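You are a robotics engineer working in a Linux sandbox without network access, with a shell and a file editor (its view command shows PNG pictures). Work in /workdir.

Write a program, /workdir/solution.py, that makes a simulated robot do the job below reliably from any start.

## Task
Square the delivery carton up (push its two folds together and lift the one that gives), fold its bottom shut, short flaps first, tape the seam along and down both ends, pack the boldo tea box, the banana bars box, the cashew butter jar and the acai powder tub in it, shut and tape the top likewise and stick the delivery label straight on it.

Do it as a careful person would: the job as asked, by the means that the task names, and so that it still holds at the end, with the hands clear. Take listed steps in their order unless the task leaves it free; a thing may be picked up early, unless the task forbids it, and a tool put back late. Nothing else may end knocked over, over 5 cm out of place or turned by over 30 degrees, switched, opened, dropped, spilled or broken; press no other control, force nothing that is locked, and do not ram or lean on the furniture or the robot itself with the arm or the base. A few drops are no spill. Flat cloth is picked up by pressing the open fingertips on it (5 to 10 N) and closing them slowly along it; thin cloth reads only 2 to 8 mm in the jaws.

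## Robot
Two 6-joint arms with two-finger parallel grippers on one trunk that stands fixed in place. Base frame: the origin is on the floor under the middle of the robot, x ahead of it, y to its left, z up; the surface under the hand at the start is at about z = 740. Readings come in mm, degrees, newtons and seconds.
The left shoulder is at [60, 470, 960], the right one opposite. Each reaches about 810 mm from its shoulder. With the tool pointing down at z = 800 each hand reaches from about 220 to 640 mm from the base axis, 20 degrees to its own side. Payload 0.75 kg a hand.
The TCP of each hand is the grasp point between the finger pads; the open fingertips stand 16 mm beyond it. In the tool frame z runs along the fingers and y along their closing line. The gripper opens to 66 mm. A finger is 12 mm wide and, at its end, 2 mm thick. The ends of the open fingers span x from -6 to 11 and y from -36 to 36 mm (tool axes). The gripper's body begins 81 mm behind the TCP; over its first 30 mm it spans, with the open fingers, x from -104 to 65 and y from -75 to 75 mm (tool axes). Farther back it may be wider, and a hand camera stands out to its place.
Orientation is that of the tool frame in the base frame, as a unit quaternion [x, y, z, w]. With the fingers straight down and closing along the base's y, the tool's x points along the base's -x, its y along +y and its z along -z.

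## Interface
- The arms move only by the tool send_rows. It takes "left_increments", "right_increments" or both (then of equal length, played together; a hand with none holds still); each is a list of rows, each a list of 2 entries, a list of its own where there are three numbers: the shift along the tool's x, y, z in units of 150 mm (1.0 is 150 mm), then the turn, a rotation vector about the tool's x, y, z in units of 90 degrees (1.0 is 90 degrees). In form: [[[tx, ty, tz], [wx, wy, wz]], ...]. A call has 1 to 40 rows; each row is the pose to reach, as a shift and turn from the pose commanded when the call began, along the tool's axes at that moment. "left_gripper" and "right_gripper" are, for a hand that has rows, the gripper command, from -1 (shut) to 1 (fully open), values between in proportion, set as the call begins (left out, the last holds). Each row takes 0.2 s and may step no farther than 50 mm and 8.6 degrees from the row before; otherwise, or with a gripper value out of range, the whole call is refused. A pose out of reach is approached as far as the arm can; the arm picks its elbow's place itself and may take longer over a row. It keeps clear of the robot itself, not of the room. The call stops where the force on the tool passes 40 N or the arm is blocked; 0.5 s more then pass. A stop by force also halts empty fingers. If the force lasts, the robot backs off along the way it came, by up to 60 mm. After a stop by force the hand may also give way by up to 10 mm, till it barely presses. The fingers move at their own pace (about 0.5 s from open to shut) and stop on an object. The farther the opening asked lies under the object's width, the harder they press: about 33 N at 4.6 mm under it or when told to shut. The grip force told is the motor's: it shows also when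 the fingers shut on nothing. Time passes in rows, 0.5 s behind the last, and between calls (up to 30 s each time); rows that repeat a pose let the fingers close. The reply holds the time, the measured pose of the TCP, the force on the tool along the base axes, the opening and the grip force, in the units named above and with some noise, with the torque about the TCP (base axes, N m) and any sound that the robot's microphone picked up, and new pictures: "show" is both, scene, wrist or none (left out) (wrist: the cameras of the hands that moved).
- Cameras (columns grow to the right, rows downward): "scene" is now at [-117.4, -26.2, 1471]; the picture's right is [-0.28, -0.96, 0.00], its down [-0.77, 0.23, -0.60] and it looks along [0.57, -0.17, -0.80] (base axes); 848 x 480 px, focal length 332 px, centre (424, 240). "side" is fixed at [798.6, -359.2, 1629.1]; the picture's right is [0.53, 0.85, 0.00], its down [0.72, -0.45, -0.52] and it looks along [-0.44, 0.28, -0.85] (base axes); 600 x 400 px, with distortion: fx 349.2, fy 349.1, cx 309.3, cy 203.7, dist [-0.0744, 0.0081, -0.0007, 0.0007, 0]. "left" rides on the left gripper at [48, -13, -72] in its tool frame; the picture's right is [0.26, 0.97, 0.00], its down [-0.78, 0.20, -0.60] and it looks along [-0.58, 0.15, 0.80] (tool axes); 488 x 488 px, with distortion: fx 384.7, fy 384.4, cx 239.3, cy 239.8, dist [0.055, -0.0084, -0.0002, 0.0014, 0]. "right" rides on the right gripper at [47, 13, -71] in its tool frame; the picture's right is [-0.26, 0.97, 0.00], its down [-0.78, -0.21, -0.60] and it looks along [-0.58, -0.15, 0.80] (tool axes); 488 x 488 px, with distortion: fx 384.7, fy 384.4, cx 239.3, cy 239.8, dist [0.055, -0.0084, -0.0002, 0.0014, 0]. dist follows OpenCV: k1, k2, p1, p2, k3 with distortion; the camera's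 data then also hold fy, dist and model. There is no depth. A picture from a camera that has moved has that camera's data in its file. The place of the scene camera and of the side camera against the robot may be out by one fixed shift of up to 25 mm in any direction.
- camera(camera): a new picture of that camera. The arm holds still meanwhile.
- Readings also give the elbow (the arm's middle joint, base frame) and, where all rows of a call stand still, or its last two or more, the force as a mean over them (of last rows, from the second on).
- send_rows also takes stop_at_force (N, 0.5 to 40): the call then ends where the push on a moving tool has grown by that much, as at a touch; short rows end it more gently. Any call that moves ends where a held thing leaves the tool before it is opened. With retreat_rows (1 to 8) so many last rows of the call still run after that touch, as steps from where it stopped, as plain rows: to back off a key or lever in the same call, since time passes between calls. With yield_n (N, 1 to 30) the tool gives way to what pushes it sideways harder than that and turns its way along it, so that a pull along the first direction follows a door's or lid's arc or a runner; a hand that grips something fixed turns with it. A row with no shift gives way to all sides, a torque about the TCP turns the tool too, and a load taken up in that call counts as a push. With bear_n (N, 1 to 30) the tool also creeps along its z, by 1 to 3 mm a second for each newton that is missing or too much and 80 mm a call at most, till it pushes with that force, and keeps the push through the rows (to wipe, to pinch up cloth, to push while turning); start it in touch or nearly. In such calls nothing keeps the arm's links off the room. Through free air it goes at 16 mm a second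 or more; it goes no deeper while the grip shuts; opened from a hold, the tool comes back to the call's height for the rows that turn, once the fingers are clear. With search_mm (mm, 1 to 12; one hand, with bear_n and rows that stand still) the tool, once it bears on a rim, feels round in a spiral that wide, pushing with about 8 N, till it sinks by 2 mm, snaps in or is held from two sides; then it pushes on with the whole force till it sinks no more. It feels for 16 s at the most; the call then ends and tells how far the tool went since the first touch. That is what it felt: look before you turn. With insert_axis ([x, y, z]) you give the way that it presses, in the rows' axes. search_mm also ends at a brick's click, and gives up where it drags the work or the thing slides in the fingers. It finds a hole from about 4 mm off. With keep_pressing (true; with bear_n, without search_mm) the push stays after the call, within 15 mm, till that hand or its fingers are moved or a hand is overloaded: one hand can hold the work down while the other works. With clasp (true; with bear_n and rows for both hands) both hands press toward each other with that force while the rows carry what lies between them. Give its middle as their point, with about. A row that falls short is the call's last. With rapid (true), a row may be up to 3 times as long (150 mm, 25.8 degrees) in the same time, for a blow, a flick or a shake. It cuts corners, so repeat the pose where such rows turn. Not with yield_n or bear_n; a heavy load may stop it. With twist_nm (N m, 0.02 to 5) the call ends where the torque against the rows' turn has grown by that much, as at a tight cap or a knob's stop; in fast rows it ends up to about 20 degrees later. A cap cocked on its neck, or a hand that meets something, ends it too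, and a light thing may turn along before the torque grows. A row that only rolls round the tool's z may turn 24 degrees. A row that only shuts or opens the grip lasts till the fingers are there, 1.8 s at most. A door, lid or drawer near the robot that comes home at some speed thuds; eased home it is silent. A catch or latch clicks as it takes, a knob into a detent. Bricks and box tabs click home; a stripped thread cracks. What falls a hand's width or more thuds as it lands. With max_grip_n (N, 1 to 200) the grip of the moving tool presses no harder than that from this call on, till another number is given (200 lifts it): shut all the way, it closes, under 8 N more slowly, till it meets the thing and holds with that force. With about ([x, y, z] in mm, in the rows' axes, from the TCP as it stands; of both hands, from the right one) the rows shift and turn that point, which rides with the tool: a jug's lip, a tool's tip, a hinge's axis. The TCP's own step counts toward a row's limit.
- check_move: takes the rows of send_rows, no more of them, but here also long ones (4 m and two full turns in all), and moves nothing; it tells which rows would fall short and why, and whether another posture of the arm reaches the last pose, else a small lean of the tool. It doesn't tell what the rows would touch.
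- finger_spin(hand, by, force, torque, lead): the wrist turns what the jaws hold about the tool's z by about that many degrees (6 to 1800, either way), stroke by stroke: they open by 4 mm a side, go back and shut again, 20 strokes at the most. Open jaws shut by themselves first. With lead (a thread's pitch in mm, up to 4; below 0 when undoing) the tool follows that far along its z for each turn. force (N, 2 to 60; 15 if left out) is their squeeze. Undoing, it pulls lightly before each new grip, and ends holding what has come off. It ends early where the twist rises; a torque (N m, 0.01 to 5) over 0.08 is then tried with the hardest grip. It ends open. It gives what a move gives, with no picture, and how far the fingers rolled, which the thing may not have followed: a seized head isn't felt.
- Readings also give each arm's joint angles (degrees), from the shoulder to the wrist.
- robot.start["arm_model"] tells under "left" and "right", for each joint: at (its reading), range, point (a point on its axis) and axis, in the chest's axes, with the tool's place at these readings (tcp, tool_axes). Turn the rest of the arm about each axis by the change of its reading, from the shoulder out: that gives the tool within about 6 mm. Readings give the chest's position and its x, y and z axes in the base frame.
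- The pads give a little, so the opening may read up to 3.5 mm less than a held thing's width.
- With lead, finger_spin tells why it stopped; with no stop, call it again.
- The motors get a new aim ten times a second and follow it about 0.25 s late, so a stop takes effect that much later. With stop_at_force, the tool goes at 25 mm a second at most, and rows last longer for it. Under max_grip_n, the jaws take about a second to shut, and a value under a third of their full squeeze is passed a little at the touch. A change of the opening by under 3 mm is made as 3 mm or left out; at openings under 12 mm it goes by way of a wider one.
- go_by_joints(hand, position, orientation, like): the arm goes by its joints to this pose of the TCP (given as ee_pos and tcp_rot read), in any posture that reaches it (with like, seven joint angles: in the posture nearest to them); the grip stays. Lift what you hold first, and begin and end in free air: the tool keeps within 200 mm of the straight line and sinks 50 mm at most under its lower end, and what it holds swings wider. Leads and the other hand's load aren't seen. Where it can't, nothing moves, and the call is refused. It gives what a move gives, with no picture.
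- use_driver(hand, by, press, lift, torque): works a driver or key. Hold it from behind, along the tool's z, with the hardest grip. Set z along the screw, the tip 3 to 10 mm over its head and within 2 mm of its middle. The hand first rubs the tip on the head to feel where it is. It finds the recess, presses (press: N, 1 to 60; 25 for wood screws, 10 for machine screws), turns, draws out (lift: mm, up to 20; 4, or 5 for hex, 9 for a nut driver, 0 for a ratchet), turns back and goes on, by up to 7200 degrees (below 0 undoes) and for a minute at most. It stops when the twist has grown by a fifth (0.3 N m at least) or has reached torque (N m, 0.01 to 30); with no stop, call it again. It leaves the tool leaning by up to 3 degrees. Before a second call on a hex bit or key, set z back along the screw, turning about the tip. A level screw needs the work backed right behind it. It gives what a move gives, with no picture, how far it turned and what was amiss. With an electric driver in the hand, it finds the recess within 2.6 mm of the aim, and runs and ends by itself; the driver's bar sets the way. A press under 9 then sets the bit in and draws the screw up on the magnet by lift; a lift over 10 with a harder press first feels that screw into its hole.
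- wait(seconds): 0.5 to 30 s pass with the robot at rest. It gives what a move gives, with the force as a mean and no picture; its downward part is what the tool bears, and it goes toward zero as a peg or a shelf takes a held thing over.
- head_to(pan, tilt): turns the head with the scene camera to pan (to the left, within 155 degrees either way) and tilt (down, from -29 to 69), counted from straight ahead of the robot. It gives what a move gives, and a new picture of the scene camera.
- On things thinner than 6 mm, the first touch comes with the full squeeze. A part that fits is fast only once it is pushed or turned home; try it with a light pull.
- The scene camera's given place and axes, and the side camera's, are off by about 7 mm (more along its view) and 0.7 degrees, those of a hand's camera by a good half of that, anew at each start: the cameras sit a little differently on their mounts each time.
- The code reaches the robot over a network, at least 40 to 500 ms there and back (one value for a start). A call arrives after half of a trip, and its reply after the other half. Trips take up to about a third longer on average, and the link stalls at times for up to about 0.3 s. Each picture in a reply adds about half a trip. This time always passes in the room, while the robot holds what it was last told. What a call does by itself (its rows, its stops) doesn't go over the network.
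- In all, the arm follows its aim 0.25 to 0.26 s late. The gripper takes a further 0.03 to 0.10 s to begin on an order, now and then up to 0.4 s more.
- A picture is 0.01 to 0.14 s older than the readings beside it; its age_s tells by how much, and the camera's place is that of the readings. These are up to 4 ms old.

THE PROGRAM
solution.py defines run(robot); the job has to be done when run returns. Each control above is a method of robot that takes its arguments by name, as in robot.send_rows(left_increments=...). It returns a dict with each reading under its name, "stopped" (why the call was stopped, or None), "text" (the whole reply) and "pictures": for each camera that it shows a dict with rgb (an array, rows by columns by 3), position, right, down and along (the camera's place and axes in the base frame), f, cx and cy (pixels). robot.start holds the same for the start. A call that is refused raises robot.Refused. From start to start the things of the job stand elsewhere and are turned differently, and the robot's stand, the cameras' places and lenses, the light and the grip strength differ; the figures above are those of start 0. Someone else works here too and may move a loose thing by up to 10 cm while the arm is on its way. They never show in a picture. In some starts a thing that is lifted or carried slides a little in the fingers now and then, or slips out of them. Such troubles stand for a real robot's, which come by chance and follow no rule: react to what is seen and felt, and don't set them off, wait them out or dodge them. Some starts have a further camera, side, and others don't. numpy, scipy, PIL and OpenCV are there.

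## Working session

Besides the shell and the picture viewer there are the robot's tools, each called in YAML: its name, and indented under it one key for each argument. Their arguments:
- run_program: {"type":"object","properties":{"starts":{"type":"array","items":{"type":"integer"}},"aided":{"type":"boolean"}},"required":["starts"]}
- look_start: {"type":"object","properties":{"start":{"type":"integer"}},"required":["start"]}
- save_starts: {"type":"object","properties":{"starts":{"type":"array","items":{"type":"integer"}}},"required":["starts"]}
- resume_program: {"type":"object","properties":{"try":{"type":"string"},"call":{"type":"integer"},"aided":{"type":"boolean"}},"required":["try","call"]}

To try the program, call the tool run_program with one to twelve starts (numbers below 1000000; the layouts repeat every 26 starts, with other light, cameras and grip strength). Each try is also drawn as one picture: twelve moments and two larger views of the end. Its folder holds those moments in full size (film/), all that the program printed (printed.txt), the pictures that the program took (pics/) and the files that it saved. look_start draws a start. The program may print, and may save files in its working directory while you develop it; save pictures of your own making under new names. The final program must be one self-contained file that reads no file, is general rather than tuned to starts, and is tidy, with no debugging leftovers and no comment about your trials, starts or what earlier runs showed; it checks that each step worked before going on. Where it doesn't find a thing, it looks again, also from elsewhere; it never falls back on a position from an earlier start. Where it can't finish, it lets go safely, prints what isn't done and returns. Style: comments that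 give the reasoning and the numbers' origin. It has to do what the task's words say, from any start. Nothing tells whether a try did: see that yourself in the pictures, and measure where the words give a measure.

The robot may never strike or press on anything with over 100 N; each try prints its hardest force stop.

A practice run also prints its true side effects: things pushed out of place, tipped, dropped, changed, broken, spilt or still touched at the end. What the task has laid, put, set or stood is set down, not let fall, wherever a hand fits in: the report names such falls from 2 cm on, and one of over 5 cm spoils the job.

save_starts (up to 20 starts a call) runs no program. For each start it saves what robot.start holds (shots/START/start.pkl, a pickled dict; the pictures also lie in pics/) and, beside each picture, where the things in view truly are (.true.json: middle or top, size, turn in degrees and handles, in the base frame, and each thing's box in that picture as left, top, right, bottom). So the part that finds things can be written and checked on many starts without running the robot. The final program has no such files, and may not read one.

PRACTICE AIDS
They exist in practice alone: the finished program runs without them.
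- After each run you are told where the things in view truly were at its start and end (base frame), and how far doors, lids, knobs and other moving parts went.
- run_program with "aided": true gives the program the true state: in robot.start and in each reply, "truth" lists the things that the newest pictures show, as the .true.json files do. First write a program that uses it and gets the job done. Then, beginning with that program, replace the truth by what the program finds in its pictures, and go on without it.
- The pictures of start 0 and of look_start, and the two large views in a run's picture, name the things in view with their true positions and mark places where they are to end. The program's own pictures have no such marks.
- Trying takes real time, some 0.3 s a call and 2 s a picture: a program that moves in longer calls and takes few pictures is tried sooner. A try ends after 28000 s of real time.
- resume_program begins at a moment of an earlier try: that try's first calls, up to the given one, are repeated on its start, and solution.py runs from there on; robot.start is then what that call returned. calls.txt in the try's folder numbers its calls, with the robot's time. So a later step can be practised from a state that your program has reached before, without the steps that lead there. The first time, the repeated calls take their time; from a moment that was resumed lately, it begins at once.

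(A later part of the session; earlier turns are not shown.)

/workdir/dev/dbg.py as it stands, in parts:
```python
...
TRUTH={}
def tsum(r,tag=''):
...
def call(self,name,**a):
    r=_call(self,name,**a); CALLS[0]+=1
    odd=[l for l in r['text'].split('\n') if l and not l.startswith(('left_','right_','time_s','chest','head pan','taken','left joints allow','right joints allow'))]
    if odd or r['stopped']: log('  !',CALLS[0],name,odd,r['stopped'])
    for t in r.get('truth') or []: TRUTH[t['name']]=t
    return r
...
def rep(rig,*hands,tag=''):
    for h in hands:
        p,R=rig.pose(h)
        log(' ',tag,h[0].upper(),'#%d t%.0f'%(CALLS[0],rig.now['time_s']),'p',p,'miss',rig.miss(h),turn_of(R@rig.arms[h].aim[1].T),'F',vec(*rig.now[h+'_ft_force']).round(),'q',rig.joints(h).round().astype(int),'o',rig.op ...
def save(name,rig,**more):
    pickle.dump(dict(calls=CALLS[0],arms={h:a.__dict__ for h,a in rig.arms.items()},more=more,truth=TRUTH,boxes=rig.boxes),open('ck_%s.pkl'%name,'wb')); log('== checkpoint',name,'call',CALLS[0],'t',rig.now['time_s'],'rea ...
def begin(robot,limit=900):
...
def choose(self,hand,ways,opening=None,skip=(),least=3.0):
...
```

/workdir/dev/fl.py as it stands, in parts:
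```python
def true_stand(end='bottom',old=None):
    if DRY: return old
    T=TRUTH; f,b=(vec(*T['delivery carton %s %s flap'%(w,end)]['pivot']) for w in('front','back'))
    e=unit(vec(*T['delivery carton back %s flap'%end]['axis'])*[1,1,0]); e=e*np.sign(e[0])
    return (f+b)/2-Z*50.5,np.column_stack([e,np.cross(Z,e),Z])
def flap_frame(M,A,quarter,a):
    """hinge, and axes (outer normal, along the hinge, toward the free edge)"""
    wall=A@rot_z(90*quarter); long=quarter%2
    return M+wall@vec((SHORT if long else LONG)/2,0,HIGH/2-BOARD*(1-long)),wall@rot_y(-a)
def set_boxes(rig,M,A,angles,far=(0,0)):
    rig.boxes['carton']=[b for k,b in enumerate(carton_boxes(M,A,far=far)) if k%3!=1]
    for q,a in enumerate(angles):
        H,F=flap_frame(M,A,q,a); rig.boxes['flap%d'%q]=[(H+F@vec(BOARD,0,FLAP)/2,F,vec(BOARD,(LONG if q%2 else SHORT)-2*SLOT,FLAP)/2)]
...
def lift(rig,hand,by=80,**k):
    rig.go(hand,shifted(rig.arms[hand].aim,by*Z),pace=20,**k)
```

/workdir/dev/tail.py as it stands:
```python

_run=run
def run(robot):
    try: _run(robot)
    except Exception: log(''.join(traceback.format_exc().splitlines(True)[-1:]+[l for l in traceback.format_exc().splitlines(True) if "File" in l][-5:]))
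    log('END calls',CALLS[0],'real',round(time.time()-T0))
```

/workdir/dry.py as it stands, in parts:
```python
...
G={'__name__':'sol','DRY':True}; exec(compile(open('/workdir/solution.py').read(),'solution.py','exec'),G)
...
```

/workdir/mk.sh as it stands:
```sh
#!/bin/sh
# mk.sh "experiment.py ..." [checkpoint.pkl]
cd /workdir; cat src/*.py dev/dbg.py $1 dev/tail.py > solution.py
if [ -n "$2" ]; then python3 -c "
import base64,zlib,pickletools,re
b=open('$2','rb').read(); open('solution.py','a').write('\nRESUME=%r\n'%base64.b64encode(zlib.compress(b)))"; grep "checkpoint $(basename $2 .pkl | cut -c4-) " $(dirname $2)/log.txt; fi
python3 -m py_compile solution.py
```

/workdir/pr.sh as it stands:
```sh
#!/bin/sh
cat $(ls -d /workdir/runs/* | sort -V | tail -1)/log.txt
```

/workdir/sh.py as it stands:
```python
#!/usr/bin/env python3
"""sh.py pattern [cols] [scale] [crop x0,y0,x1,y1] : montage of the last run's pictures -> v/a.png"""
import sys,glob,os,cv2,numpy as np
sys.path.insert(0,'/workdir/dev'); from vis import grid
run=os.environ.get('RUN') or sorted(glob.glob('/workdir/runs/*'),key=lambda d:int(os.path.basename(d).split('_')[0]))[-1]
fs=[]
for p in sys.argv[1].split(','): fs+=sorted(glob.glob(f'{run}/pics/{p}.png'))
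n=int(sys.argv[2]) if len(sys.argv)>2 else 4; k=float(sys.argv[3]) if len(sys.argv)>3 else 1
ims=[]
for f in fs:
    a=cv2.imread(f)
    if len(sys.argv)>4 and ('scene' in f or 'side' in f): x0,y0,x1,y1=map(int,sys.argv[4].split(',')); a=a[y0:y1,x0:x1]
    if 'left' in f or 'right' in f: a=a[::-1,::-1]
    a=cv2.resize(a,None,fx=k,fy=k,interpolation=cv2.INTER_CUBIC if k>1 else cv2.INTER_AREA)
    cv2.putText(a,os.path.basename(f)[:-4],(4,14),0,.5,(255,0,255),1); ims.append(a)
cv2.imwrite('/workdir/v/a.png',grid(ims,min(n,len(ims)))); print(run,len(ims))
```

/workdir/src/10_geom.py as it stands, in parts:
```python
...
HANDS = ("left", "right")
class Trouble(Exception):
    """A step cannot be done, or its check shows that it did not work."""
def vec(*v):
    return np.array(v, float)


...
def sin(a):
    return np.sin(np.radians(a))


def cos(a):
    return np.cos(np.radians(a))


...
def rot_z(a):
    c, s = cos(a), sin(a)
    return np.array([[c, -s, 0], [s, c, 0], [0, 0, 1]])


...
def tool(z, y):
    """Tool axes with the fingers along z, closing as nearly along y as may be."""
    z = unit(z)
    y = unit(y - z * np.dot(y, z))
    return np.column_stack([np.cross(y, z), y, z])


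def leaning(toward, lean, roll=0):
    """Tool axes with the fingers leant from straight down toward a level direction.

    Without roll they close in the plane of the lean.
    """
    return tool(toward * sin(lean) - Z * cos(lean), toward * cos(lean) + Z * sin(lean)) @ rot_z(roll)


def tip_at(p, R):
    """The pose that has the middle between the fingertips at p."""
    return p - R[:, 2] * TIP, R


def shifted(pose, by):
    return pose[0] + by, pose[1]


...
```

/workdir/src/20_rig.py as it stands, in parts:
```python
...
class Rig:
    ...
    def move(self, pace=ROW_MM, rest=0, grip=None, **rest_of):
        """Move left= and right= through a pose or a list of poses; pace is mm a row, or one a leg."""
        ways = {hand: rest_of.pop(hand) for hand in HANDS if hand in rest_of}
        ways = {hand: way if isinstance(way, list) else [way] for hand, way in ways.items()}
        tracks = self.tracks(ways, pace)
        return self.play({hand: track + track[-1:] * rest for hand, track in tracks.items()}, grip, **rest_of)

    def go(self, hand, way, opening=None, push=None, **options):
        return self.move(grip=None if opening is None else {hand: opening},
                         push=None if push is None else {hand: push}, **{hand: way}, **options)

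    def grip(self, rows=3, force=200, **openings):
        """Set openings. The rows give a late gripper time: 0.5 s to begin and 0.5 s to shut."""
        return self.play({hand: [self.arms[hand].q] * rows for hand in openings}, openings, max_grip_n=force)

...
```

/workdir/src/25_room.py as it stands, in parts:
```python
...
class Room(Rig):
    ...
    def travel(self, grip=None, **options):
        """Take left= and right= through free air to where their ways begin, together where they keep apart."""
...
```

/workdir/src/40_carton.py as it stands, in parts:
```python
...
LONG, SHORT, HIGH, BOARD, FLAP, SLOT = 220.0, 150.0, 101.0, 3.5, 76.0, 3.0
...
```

resume_program:
  try: "034_start0"
  call: 39
  aided: true

```text
start 0: the program ran to its end; ended at 181 s after 31 calls; force stops 1, the hardest at 40 N; side effects: ord carton front bottom is still touched; ord carton right bottom is still touched; picture: runs/035_start0/film.png
truly, at the start (base frame, mm): boldo tea box middle [259.0, 185.0, 770.0], turned 67.0 degrees; delivery carton inside top [339.0, -188.0, 818.0], turned -92.0 degrees; banana bars box middle [415.0, 50.0, 761.0], turned -15.0 degrees; cashew butter jar middle [389.0, 217.0, 773.0], turned 52.0 degrees; acai powder tub middle [558.0, -55.0, 777.0], turned 93.0 degrees; delivery label middle [535.0, 95.0, 815.0], turned -87.0 degrees; label feeder middle [561.0, 96.0, 777.0], turned -87.0 degrees; delivery carton back wall middle [379.0, -339.0, 751.0], turned to 178.0 degrees (shut 90.0, open 0.0); delivery carton back top flap middle [467.0, -342.0, 751.0], turned to 0.0 degrees (shut 90.0, open 0.0); delivery carton back bottom flap middle [290.0, -336.0, 751.0], turned to 0.0 degrees (shut 90.0, open 0.0);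 delivery carton left bottom flap middle [300.0, -152.0, 748.0], turned to 0.0 degrees (shut 90.0, open 0.0); delivery carton left wall middle [385.0, -154.0, 748.0], turned to 2.0 degrees (shut 90.0, open 0.0); delivery carton front top flap middle [472.0, -193.0, 742.0], turned to 0.0 degrees (shut 90.0, open 0.0); delivery carton front bottom flap middle [295.0, -187.0, 742.0], turned to 0.0 degrees (shut 90.0, open 0.0); delivery carton left top flap middle [470.0, -157.0, 748.0], turned to 0.0 degrees (shut 90.0, open 0.0); leaflet middle [736.0, -259.0, 873.0], turned -87.0 degrees
truly, at the end (base frame, mm): delivery carton middle [489.0, -21.0, 867.0], turned -176.0 degrees; boldo tea box middle [259.0, 185.0, 770.0], turned 67.0 degrees; delivery carton inside top [495.0, -97.0, 911.0], turned -176.0 degrees; banana bars box middle [428.0, 299.0, 761.0], turned -15.0 degrees; cashew butter jar middle [389.0, 217.0, 773.0], turned 52.0 degrees; acai powder tub middle [618.0, -35.0, 779.0], turned 82.0 degrees; delivery label middle [535.0, 95.0, 815.0], turned -87.0 degrees; delivery carton back bottom flap middle [412.0, -153.0, 955.0], turned to 1.2 degrees (shut 90.0, open 0.0); delivery carton back wall middle [412.0, -153.0, 866.0], turned to 125.4 degrees (shut 90.0, open 0.0); delivery carton right bottom flap middle [341.0, -95.0, 951.0], turned to 1.7 degrees (shut 90.0, open 0.0); delivery carton front bottom flap middle [489.0, -19.0, 955.0], turned to -2.5 degrees (shut 90.0, open 0.0); delivery carton right wall middle [339.0, -95.0, 866.0], turned to 54.6 degrees (shut 90.0, open 0.0); delivery carton left bottom flap middle [558.0, -77.0, 951.0], turned to 7.9 degrees (shut 90.0, open 0.0); delivery carton back top flap middle [412.0, -147.0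, 777.0], turned to 7.9 degrees (shut 90.0, open 0.0); delivery carton left wall middle [562.0, -79.0, 866.0], turned to 54.6 degrees (shut 90.0, open 0.0); delivery carton right top flap middle [338.0, -93.0, 781.0], turned to -2.2 degrees (shut 90.0, open 0.0)
truly, parts that move: delivery carton back wall turns from 90 (shut) to 0 (open) degrees: 178 at the start, 93.6 to 178 on the way, 125.4 at the end; delivery carton back top flap turns from 90 (shut) to 0 (open) degrees: 0 at the start, -0.3 to 8.3 on the way, 7.9 at the end; delivery carton back bottom flap turns from 90 (shut) to 0 (open) degrees: 0 at the start, -3 to 5.3 on the way, 1.2 at the end; delivery carton left bottom flap turns from 90 (shut) to 0 (open) degrees: 0 at the start, 0 to 40 on the way, 7.9 at the end; delivery carton left wall turns from 90 (shut) to 0 (open) degrees: 2 at the start, 2 to 86.4 on the way, 54.6 at the end; delivery carton front top flap turns from 90 (shut) to 0 (open) degrees: 0 at the start, 0 to 0.9 on the way, 0.4 at the end; delivery carton front bottom flap turns from 90 (shut) to 0 (open) degrees: 0 at the start, -2.6 to 0 on the way, -2.5 at the end; delivery carton left top flap turns from 90 (shut) to 0 (open) degrees: 0 at the start, 0 to 0 on the way, 0 at the end
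```

```bash
cd /workdir && ./pr.sh; ./sh.py '*scene' 6 1.1 290,40,520,270
```

```text
   R #43 t118 p [ 507.2 -147.1  963.9] miss [-1.3  1.   0.3] [ 0.3  0.1 -0. ] F [11. 10. -1.] q [ 47  23  87 -47  49  -2] o 2.5
  TRUE  in[447, -129, 915] y165 C[468, -55, 870] y165 tilt90 W=86 B:l40,r0,f0,b-1 T:l0,r?,f0,b? 
   R #45 t122 p [ 495.  -141.2  910.4] miss [ 5.6 -0.4 17.6] [ 0.7 -2.1  0.7] F [-4. -3. 17.] q [ 42  29  80 -15  54 -24] o 37.1
  TRUE  in[415, -123, 918] y167 C[430, -47, 874] y167 tilt91 W=82 B:l23,r0,f0,b-1 T:l0,r?,f0,b0 
  TRUE  in[404, -120, 911] y167 C[422, -46, 866] y167 tilt90 W=82 B:l15,r0,f0,b-1 T:l0,r?,f0,b0 
   R #51 t141 p [ 331.9 -103.7  969.5] miss [ 1.1 -1.   0.2] [-0.3 -0.1  0.1] F [-11. -10.  -2.] q [ 40  38  61  35 108 -34] o 0.0
  TRUE  in[388, -113, 911] y168 C[404, -38, 866] y168 tilt90 W=82 B:l16,r0,f0,b-1 T:l?,r0,f?,b0 
   R #53 t145 p [ 355.9 -107.3  912.9] miss [ 0.8 -1.1 -0.9] [ 0.1 -0.  -0.2] F [-2. -2.  1.] q [ 52  30  75  -3  82 -24] o 30.0
  TRUE  in[388, -113, 911] y168 C[404, -38, 866] y168 tilt90 W=82 B:l16,r0,f0,b-1 T:l?,r?,f0,b0 
  TRUE  in[388, -113, 911] y168 C[404, -38, 866] y168 tilt90 W=82 B:l16,r0,f0,b-1 T:l?,r?,f0,b? 
== checkpoint short call 54 t 146.9 real 126
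   L #58 t158 p [295.3 -61.6 921.2] miss [-2.1  2.1 -7.3] [ 0.9  0.2 -0.1] F [-0. -2.  5.] q [ 79  37  72 -48  60 -93] o 0.0
  TRUE  in[425, -125, 911] y165 C[445, -51, 866] y165 tilt90 W=81 B:l16,r1,f0,b-1 T:l?,r0,f0,b0 
   R #62 t167 p [ 407.4 -163.9  992.3] miss [-0.3  0.5  9.8] [ 1.1 -1.7 -0.7] F [-8. -9.  8.] q [ 54  34  60 -31 105  62] o 8.6
  TRUE  in[432, -111, 913] y166 C[450, -39, 864] y166 tilt87 W=79 B:l17,r1,f0,b5 T:l?,r0,f?,b0 
   R #64 t171 p [ 426.5 -127.7  936.6] miss [ 1.1 -1.6  0.6] [-0.2 -0.3 -0.3] F [2. 0. 4.] q [42 35 63  4 87 56] o 29.7
  TRUE  in[450, -73, 911] y167 C[467, 2, 866] y167 tilt90 W=79 B:l16,r1,f0,b1 T:l?,r0,f?,b0 
   L #69 t180 p [391.3 -36.  984.2] miss [33.8 15.  52.4] [-5.3 -3.6  4.4] F [-5. 24. 29.] q [ 69  33  69 -50  57 -97] o 36.7
  TRUE  in[494, -97, 911] y-176 C[488, -21, 866] y-176 tilt90 W=54 B:l8,r1,f-2,b1 T:l?,r-2,f?,b8 
  ! 70 send_rows ['stops so far: 1, the hardest at 40 N', 'stopped in row 1 (left hand): the force on the tool passed its limit at 40 N (the readings are from after the stop); the commanded pose is now the measured one'] stopped in row 1 (left hand): the force on the tool passed its limit at 40 N (the readings are from after the stop); the commanded pose is now the measured one
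<run_path>.Trouble: a move was stopped: stopped in row 1 (left hand): the force on the tool passed its limit at 40 N (the readings are from after the stop); the commanded pose is now the measured one
  File "solution.py", line 717, in run
  File "solution.py", line 334, in go
  File "solution.py", line 331, in move
  File "solution.py", line 296, in play
  File "solution.py", line 268, in lose_track

END calls 70 real 216
/workdir/runs/035_start0 11
```

View /workdir/v/a.png

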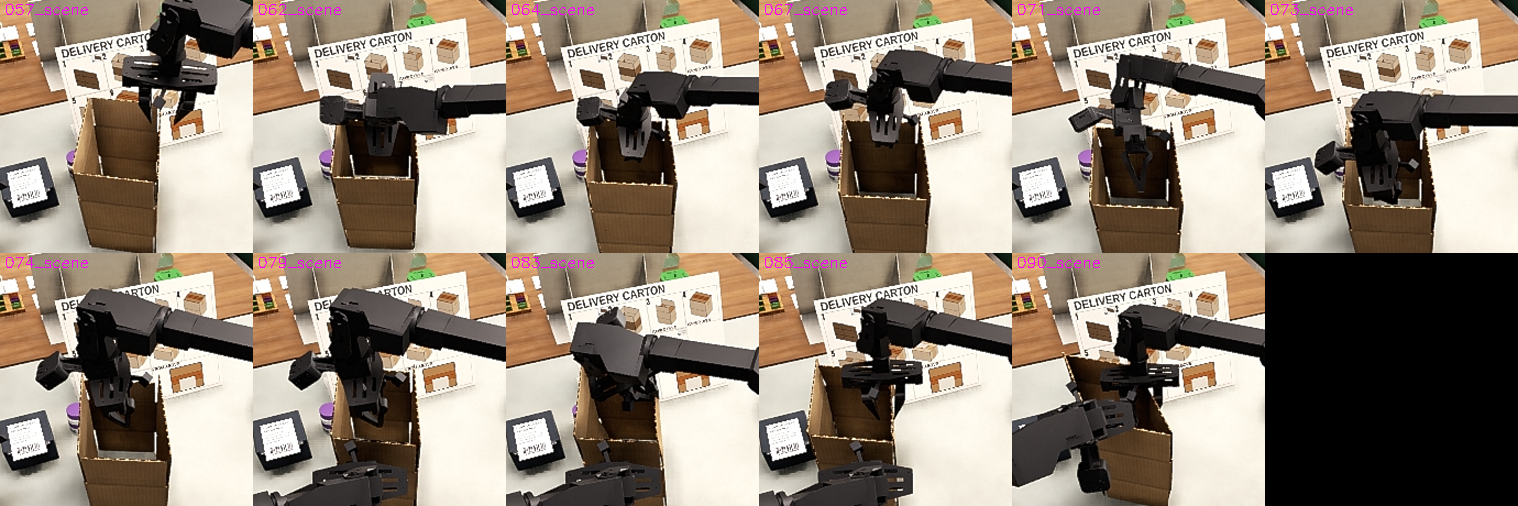

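```bash
cd /workdir && cat >> dev/fl.py <<'EOF'
def hook_ways(M,A,quarter,upto,along=0,leans=(0,8,-8,16,-16),end=10,start=0,r_end=54):
    ways=[]
    for lean in leans:
        for roll in(1,-1):
            def at(a,out=0,down=0):
                H,F=flap_frame(M,A,quarter,a); b=np.interp(a,(48,95),(25,end)); G=flap_frame(M,A,quarter,b)[1]
                p=H+F@vec(BOARD,along,FLAP-down)-flap_frame(M,A,quarter,max(a,48))[1]@vec(0,0,FLAP-np.interp(a,(80,110),(54,r_end)))+G[:,0]*2
                return tip_at(p+out*flap_frame(M,A,quarter,0)[1][:,0],tool(G@vec(0,sin(lean),-cos(lean)),roll*G[:,0]))
            ways.append([at(start,15,-35),at(start,15),at(start)]+[at(a,0,np.interp(a,(0,25,50),(5,4,0))) for a in np.r_[np.arange(start+3,upto,15.),upto]])
    return ways
def ang(name): return 0 if DRY else TRUTH['delivery carton %s flap'%name]['now']
EOF
cat > dev/e22.py <<'EOF'
def run(robot):
    rig,m=begin(robot,1500); S=m['M'],m['A']
    set_boxes(rig,*S,(0,0,0,0))
    w=rig.choose('right',hook_ways(*S,0,112,end=15),0,('flap0',),least=-5); rig.travel(right=w,grip=dict(right=0))
    for i,j in((1,4),(4,6),(6,8),(8,None)):
        rig.go('right',w[i:j],pace=10,show='scene'); rep(rig,'right'); tsum(rig.now)
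    if ang('left bottom')<90 and not DRY: return
    for n in(0,1,2,4):
        for _ in range(n): rig.call('wait',seconds=30)
        rig.go('right',w[-2:6:-1]+[shifted(w[7],20*Z)],pace=10,show='scene'); tsum(rig.now,n)
        rig.go('right',w[7:],pace=10)
EOF
./mk.sh "dev/fl.py dev/e22.py" runs/034_start0/ck_flipped.pkl; ./dry.py
```

```text
== checkpoint flipped call 39 t 109.2 real 201
  chose right [2] of 10 gap 8 [ 35.  36.  48. -16.  76. 144.]
END calls 59 real 0
```

resume_program:
  try: "034_start0"
  call: 39
  aided: true

```text
start 0: the program ran to its end; ended at 120 s after 5 calls; force stops 0; side effects: ord carton left bottom is still touched; picture: runs/036_start0/film.png
truly, at the start (base frame, mm): boldo tea box middle [259.0, 185.0, 770.0], turned 67.0 degrees; delivery carton inside top [339.0, -188.0, 818.0], turned -92.0 degrees; banana bars box middle [415.0, 50.0, 761.0], turned -15.0 degrees; cashew butter jar middle [389.0, 217.0, 773.0], turned 52.0 degrees; acai powder tub middle [558.0, -55.0, 777.0], turned 93.0 degrees; delivery label middle [535.0, 95.0, 815.0], turned -87.0 degrees; label feeder middle [561.0, 96.0, 777.0], turned -87.0 degrees; delivery carton back wall middle [379.0, -339.0, 751.0], turned to 178.0 degrees (shut 90.0, open 0.0); delivery carton back top flap middle [467.0, -342.0, 751.0], turned to 0.0 degrees (shut 90.0, open 0.0); delivery carton back bottom flap middle [290.0, -336.0, 751.0], turned to 0.0 degrees (shut 90.0, open 0.0); delivery carton left bottom flap middle [300.0, -152.0, 748.0], turned to 0.0 degrees (shut 90.0, open 0.0); delivery carton left wall middle [385.0, -154.0, 748.0], turned to 2.0 degrees (shut 90.0, open 0.0); delivery carton front top flap middle [472.0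, -193.0, 742.0], turned to 0.0 degrees (shut 90.0, open 0.0); delivery carton front bottom flap middle [295.0, -187.0, 742.0], turned to 0.0 degrees (shut 90.0, open 0.0); delivery carton left top flap middle [470.0, -157.0, 748.0], turned to 0.0 degrees (shut 90.0, open 0.0); leaflet middle [736.0, -259.0, 873.0], turned -87.0 degrees
truly, at the end (base frame, mm): delivery carton middle [407.0, -28.0, 870.0], turned 163.0 degrees; boldo tea box middle [259.0, 185.0, 770.0], turned 67.0 degrees; delivery carton inside top [386.0, -102.0, 914.0], turned 163.0 degrees; banana bars box middle [428.0, 299.0, 761.0], turned -15.0 degrees; cashew butter jar middle [389.0, 217.0, 773.0], turned 52.0 degrees; acai powder tub middle [600.0, -35.0, 777.0], turned 92.0 degrees; delivery label middle [535.0, 95.0, 815.0], turned -87.0 degrees; delivery carton left bottom flap middle [473.0, -126.0, 948.0], turned to 25.2 degrees (shut 90.0, open 0.0); delivery carton left wall middle [485.0, -131.0, 866.0], turned to 84.4 degrees (shut 90.0, open 0.0); delivery carton left top flap middle [482.0, -130.0, 781.0], turned to -0.0 degrees (shut 90.0, open 0.0); delivery carton front bottom flap middle [410.0, -28.0, 959.0], turned to -1.5 degrees (shut 90.0, open 0.0); delivery carton back bottom flap middle [352.0, -173.0, 959.0], turned to -1.4 degrees (shut 90.0, open 0.0); delivery carton back wall middle [349.0, -171.0, 870.0], turned to 95.6 degrees (shut 90.0, open 0.0); delivery carton front top flap middle [404.0, -27.0, 781.0], turned to 0.9 degrees (shut 90.0, open 0.0); delivery carton back top flap middle [346.0, -169.0, 781.0], turned to 0.4 degrees (shut 90.0, open 0.0); label feeder middle [561.0, 96.0, 777.0], turned -87.0 degrees
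truly, parts that move: delivery carton back wall turns from 90 (shut) to 0 (open) degrees: 178 at the start, 95.6 to 178 on the way, 95.6 at the end; delivery carton back top flap turns from 90 (shut) to 0 (open) degrees: 0 at the start, 0 to 0.4 on the way, 0.4 at the end; delivery carton back bottom flap turns from 90 (shut) to 0 (open) degrees: 0 at the start, -1.4 to 0 on the way, -1.4 at the end; delivery carton left bottom flap turns from 90 (shut) to 0 (open) degrees: 0 at the start, 0 to 38.3 on the way, 25.2 at the end; delivery carton left wall turns from 90 (shut) to 0 (open) degrees: 2 at the start, 2 to 84.4 on the way, 84.4 at the end; delivery carton front top flap turns from 90 (shut) to 0 (open) degrees: 0 at the start, 0 to 0.9 on the way, 0.9 at the end; delivery carton front bottom flap turns from 90 (shut) to 0 (open) degrees: 0 at the start, -1.5 to 0 on the way, -1.5 at the end; delivery carton left top flap turns from 90 (shut) to 0 (open) degrees: 0 at the start, 0 to 0 on the way, -0 at the end
```

```bash
cd /workdir && ./pr.sh; ./sh.py '*scene' 6 1.1 290,40,520,270
```

```text
   R #41 t115 p [ 556.2 -164.5  987.3] miss [ 0.  -0.2  2.1] [ 0.2 -0.2 -0.3] F [17. 13.  3.] q [ 37  32  61 -17  67 149] o 0.0
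  TRUE  in[451, -125, 911] y161 C[476, -53, 866] y161 tilt90 W=83 B:l0,r0,f0,b-1 T:l0,r?,f?,b? 
   R #42 t116 p [ 525.7 -156.4  987.4] miss [ 4.2 -4.3 10. ] [ 0.6 -1.2 -0.5] F [13. 10.  5.] q [ 40  27  70 -19  63 154] o 0.0
  TRUE  in[431, -121, 911] y160 C[456, -49, 866] y160 tilt90 W=83 B:l8,r0,f0,b-1 T:l0,r?,f?,b? 
   R #43 t118 p [ 500.5 -145.7  963.2] miss [ 2.6 -1.9  6.6] [ 0.5 -0.7 -0.4] F [2. 1. 6.] q [ 42  27  74 -17  61 156] o 0.0
  TRUE  in[429, -121, 911] y160 C[455, -49, 866] y160 tilt90 W=84 B:l38,r0,f-1,b-1 T:l0,r?,f0,b? 
   R #44 t120 p [ 497.7 -143.5  922.2] miss [ 2.6 -0.7  9.9] [ 0.9 -0.9 -0.7] F [-1. -1. 12.] q [ 40  30  75 -10  60 153] o 0.0
  TRUE  in[386, -102, 914] y163 C[407, -28, 870] y163 tilt90 W=84 B:l25,r?,f-1,b-1 T:l0,r?,f0,b0 
END calls 44 real 29
/workdir/runs/036_start0 5
```

```bash
cd /workdir && ./sh.py '*scene' 5 1.4 290,40,500,300; ls runs/036_start0/film
```

```text
/workdir/runs/036_start0 5
00_108s.png
01_109s.png
02_109s.png
03_115s.png
04_115s.png
05_116s.png
06_116s.png
07_118s.png
08_118s.png
09_120s.png
10_120s.png
11_120s.png
```

View /workdir/runs/036_start0/film.png

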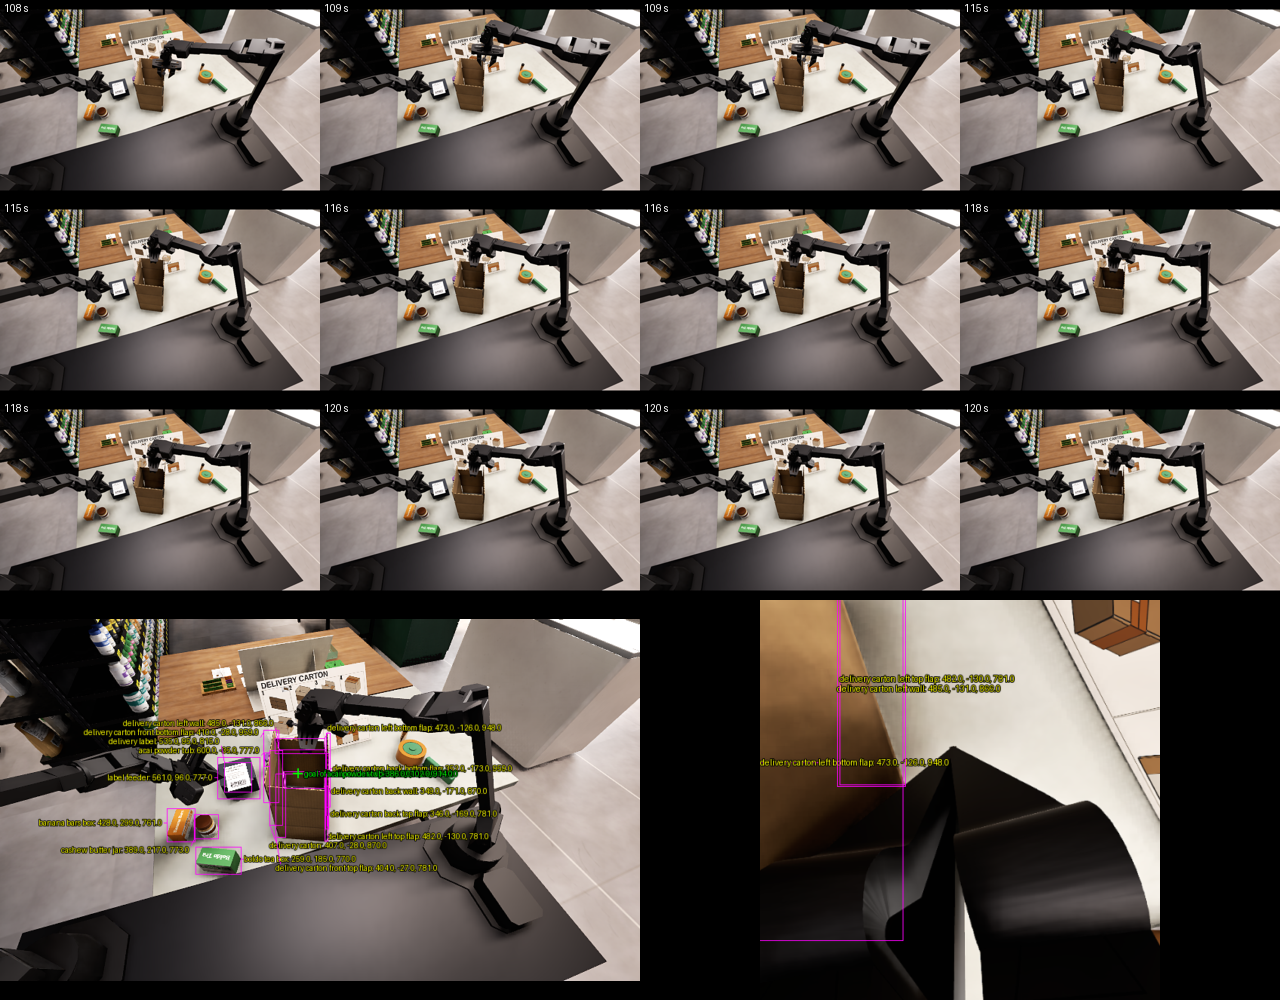

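```bash
cd /workdir
cat >> dev/fl.py <<'EOF'
def vee_ways(M,A,quarter,along,upto=92,start=0,leans=(45,52,38),yaws=(0,12,-12),opening=56,r0=62):
    ways=[]; inward=-flap_frame(M,A,quarter,0)[1][:,0]
    for lean,yaw,roll in itertools.product(leans,yaws,(0,180)):
        R=leaning(rot_z(yaw)@inward,lean); end=(opening+2)*cos(lean)*cos(yaw)-BOARD-1
        def at(a,off=0):
            H,F=flap_frame(M,A,quarter,a)
            return tip_at(H+F@vec(BOARD+1+off,along,np.interp(a,(30,85),(r0,end)))-R[:,1]*(opening/2+1),R@rot_z(roll))
        ways.append([at(start,25)]+[at(a) for a in np.linspace(start,upto,7)])
    return ways
def pinch_ways(M,A,quarter,pinch,upto,along=0,leans=(0,10,-10,20,-20),r=55,r_end=None,opening=30,keep=False,end=0):
    ways=[]; A2=np.linspace(pinch,upto,7)[1:]
    for lean,last,roll in itertools.product(leans,(4,-4),(1,-1)):
        def at(a,b,gap,lean,up=0):
            H,F=flap_frame(M,A,quarter,a); G=flap_frame(M,A,quarter,b)[1]
            return tip_at(H+F@vec(BOARD,along,np.interp(a,(50,90),(r,r_end or r)))-G[:,0]*gap/2+up*Z,tool(G@vec(0,sin(lean),-cos(lean)),roll*G[:,0]))
        k=lambda a:np.clip((95-a)/(95-pinch),0,1)
        ways.append([at(0,12*(pinch>0),3.5,lean,45)]+[at(a,a+6*(pinch>0),3.5,lean) for a in np.linspace(0,pinch,4)]+[at(pinch,pinch*.8,opening,lean)]+[at(a,pinch*.8*k(a)+end*(1-k(a)),opening,lean if keep else lean*k(a)+last*(1-k(a))) for a in A2])
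    return ways
def step(rig,tag,need=None,**k):
    rig.move(show='scene',**k); rep(rig,*[h for h in HANDS if h in k],tag=tag); tsum(rig.now)
    if need and not DRY and ang(need[0])<need[1]: raise Trouble('stop '+tag)
EOF
cat > dev/e23.py <<'EOF'
def run(robot):
    rig,m=begin(robot,1500); S=m['M'],m['A']
    set_boxes(rig,*S,(0,0,0,0))
    R=rig.choose('right',pinch_ways(*S,0,40,133,along=8,r_end=42,end=14),30,('flap0',),least=-7)
    L=rig.choose('left',vee_ways(*S,2,-22,98),56,('flap2','carton','right'))
    rig.travel(left=L,right=R,grip=dict(left=56,right=30)); rig.go('right',R[1],pace=20); rig.grip(right=0)
    step(rig,'a',('right bottom',20),left=L[1:5],right=R[1:5],pace=10)
    step(rig,'b',('right bottom',70),left=L[5:],pace=10,push=dict(left=-12*Z))
    rig.grip(right=30,rows=2)
    step(rig,'c',('left bottom',70),right=R[5:9],pace=10)
    step(rig,'d',('left bottom',110),right=R[9:],pace=10,push=dict(right=-10*Z))
    rig.call('wait',seconds=10); lift(rig,'right',50,show='scene'); tsum(rig.now); S=true_stand(old=S); set_boxes(rig,*S,(88,0,90,0)); save('short',rig,S=S)
    R=rig.choose('right',vee_ways(*S,3,-50,90,r0=66),56,('flap3','flap2','carton'),least=-3)
    rig.travel(right=R,grip=dict(right=56))
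    step(rig,'e',('back bottom',15),right=R[1:4],pace=10)
    step(rig,'f',('back bottom',80),right=R[4:],pace=10,push=dict(right=-18*Z))
    rig.go('left',L[-2:3:-1]+[shifted(L[4],20*Z-30*S[1][:,0])],pace=15,show='scene'); tsum(rig.now); S=true_stand(old=S); set_boxes(rig,*S,(90,0,90,90)); save('three',rig,S=S)
    L=rig.choose('left',pinch_ways(*S,1,0,90,along=75,leans=(-45,-52,-60),r=60,opening=32,keep=True),32,('flap0','flap1','flap2','flap3','carton'),least=-3)
    rig.travel(left=L,grip=dict(left=32))
    step(rig,'g',('front bottom',15),left=[L[1]]+L[5:8],pace=10)
    step(rig,'h',('front bottom',80),left=L[8:],pace=10,push=dict(left=-18*Z))
    rig.go('right',shifted(R[-1],-60*R[-1][1][:,2]),show='scene'); tsum(rig.now); S=true_stand(old=S); set_boxes(rig,*S,(90,)*4)
    save('shut',rig,S=S)
EOF
./mk.sh "dev/fl.py dev/e23.py" runs/034_start0/ck_flipped.pkl; ./dry.py
```

```text
== checkpoint flipped call 39 t 109.2 real 201
  chose right [7] of 20 gap 4 [ 34.  39.  38.  -4.  88. -38.]
  chose left [0] of 18 gap 26 [ 79.  27.  80. -47.  56.  -9.]
== checkpoint short call 52 t 35.00000000000001 real 1
  chose right [2] of 18 gap 54 [ 19.  -5. 125.  54.  52.  -6.]
== checkpoint three call 56 t 46.20000000000001 real 1
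  chose left [0] of 12 gap 27 [ 66.  26.  69. -38.  57.  61.]
== checkpoint shut call 60 t 56.40000000000001 real 1
END calls 60 real 1
```

resume_program:
  try: "034_start0"
  call: 39
  aided: true

```text
start 0: the program ran to its end; ended at 125 s after 7 calls; force stops 0; side effects: ord carton left bottom is still touched; ord carton right bottom is still touched; picture: runs/037_start0/film.png
truly, at the start (base frame, mm): boldo tea box middle [259.0, 185.0, 770.0], turned 67.0 degrees; delivery carton inside top [339.0, -188.0, 818.0], turned -92.0 degrees; banana bars box middle [415.0, 50.0, 761.0], turned -15.0 degrees; cashew butter jar middle [389.0, 217.0, 773.0], turned 52.0 degrees; acai powder tub middle [558.0, -55.0, 777.0], turned 93.0 degrees; delivery label middle [535.0, 95.0, 815.0], turned -87.0 degrees; label feeder middle [561.0, 96.0, 777.0], turned -87.0 degrees; delivery carton back wall middle [379.0, -339.0, 751.0], turned to 178.0 degrees (shut 90.0, open 0.0); delivery carton back top flap middle [467.0, -342.0, 751.0], turned to 0.0 degrees (shut 90.0, open 0.0); delivery carton back bottom flap middle [290.0, -336.0, 751.0], turned to 0.0 degrees (shut 90.0, open 0.0); delivery carton left bottom flap middle [300.0, -152.0, 748.0], turned to 0.0 degrees (shut 90.0, open 0.0); delivery carton left wall middle [385.0, -154.0, 748.0], turned to 2.0 degrees (shut 90.0, open 0.0); delivery carton front top flap middle [472.0, -193.0, 742.0], turned to 0.0 degrees (shut 90.0, open 0.0); delivery carton front bottom flap middle [295.0, -187.0, 742.0], turned to 0.0 degrees (shut 90.0, open 0.0); delivery carton left top flap middle [470.0, -157.0, 748.0], turned to 0.0 degrees (shut 90.0, open 0.0); leaflet middle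 [736.0, -259.0, 873.0], turned -87.0 degrees
truly, at the end (base frame, mm): delivery carton middle [485.0, -74.0, 870.0], turned 163.0 degrees; boldo tea box middle [259.0, 185.0, 770.0], turned 67.0 degrees; delivery carton inside top [461.0, -147.0, 915.0], turned 163.0 degrees; banana bars box middle [428.0, 299.0, 761.0], turned -15.0 degrees; cashew butter jar middle [389.0, 217.0, 773.0], turned 52.0 degrees; acai powder tub middle [600.0, -35.0, 777.0], turned 92.0 degrees; delivery label middle [535.0, 95.0, 815.0], turned -87.0 degrees; delivery carton left bottom flap middle [537.0, -167.0, 947.0], turned to 43.5 degrees (shut 90.0, open 0.0); delivery carton right bottom flap middle [357.0, -116.0, 950.0], turned to 15.1 degrees (shut 90.0, open 0.0); delivery carton right wall middle [350.0, -113.0, 866.0], turned to 85.1 degrees (shut 90.0, open 0.0); delivery carton front bottom flap middle [482.0, -72.0, 959.0], turned to -1.4 degrees (shut 90.0, open 0.0); delivery carton left wall middle [564.0, -178.0, 874.0], turned to 85.1 degrees (shut 90.0, open 0.0); delivery carton back bottom flap middle [426.0, -217.0, 959.0], turned to -1.4 degrees (shut 90.0, open 0.0); delivery carton back wall middle [429.0, -217.0, 870.0], turned to 94.9 degrees (shut 90.0, open 0.0); delivery carton right top flap middle [352.0, -114.0, 781.0], turned to 0.0 degrees (shut 90.0, open 0.0); delivery carton left top flap middle [566.0, -179.0, 789.0], turned to -0.0 degrees (shut 90.0, open 0.0)
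truly, parts that move: delivery carton back wall turns from 90 (shut) to 0 (open) degrees: 178 at the start, 93.8 to 178 on the way, 94.9 at the end; delivery carton back top flap turns from 90 (shut) to 0 (open) degrees: 0 at the start, 0 to 0 on the way, 0 at the end; delivery carton back bottom flap turns from 90 (shut) to 0 (open) degrees: 0 at the start, -1.4 to 0 on the way, -1.4 at the end; delivery carton left bottom flap turns from 90 (shut) to 0 (open) degrees: 0 at the start, 0 to 43.5 on the way, 43.5 at the end; delivery carton left wall turns from 90 (shut) to 0 (open) degrees: 2 at the start, 2 to 86.2 on the way, 85.1 at the end; delivery carton front top flap turns from 90 (shut) to 0 (open) degrees: 0 at the start, 0 to 0.4 on the way, 0.4 at the end; delivery carton front bottom flap turns from 90 (shut) to 0 (open) degrees: 0 at the start, -1.4 to 0 on the way, -1.4 at the end; delivery carton left top flap turns from 90 (shut) to 0 (open) degrees: 0 at the start, 0 to 0 on the way, -0 at the end
```

```bash
cd /workdir && ./pr.sh; ./sh.py '*scene' 6 1.1 290,40,520,270
```

```text
  a L #46 t125 p [334.9 -74.3 945.8] miss [-16.2  -7.8   3.2] [-0.4  0.1 -1.3] F [-7.  9.  3.] q [ 74  36  69 -45  53 -16] o 55.4
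  a R #46 t125 p [ 516.1 -153.2  966.8] miss [ 10.8 -14.7  -0.8] [ 0.   0.1 -2. ] F [15.  9. -3.] q [ 47  24  86 -50  51   1] o 2.4
  TRUE  in[461, -146, 914] y163 C[485, -74, 870] y163 tilt90 W=85 B:l43,r15,f-1,b-1 T:l0,r0,f?,b? 
<run_path>.Trouble: stop a
  File "solution.py", line 765, in run
  File "solution.py", line 745, in run
  File "solution.py", line 738, in step

END calls 46 real 34
/workdir/runs/037_start0 2
```

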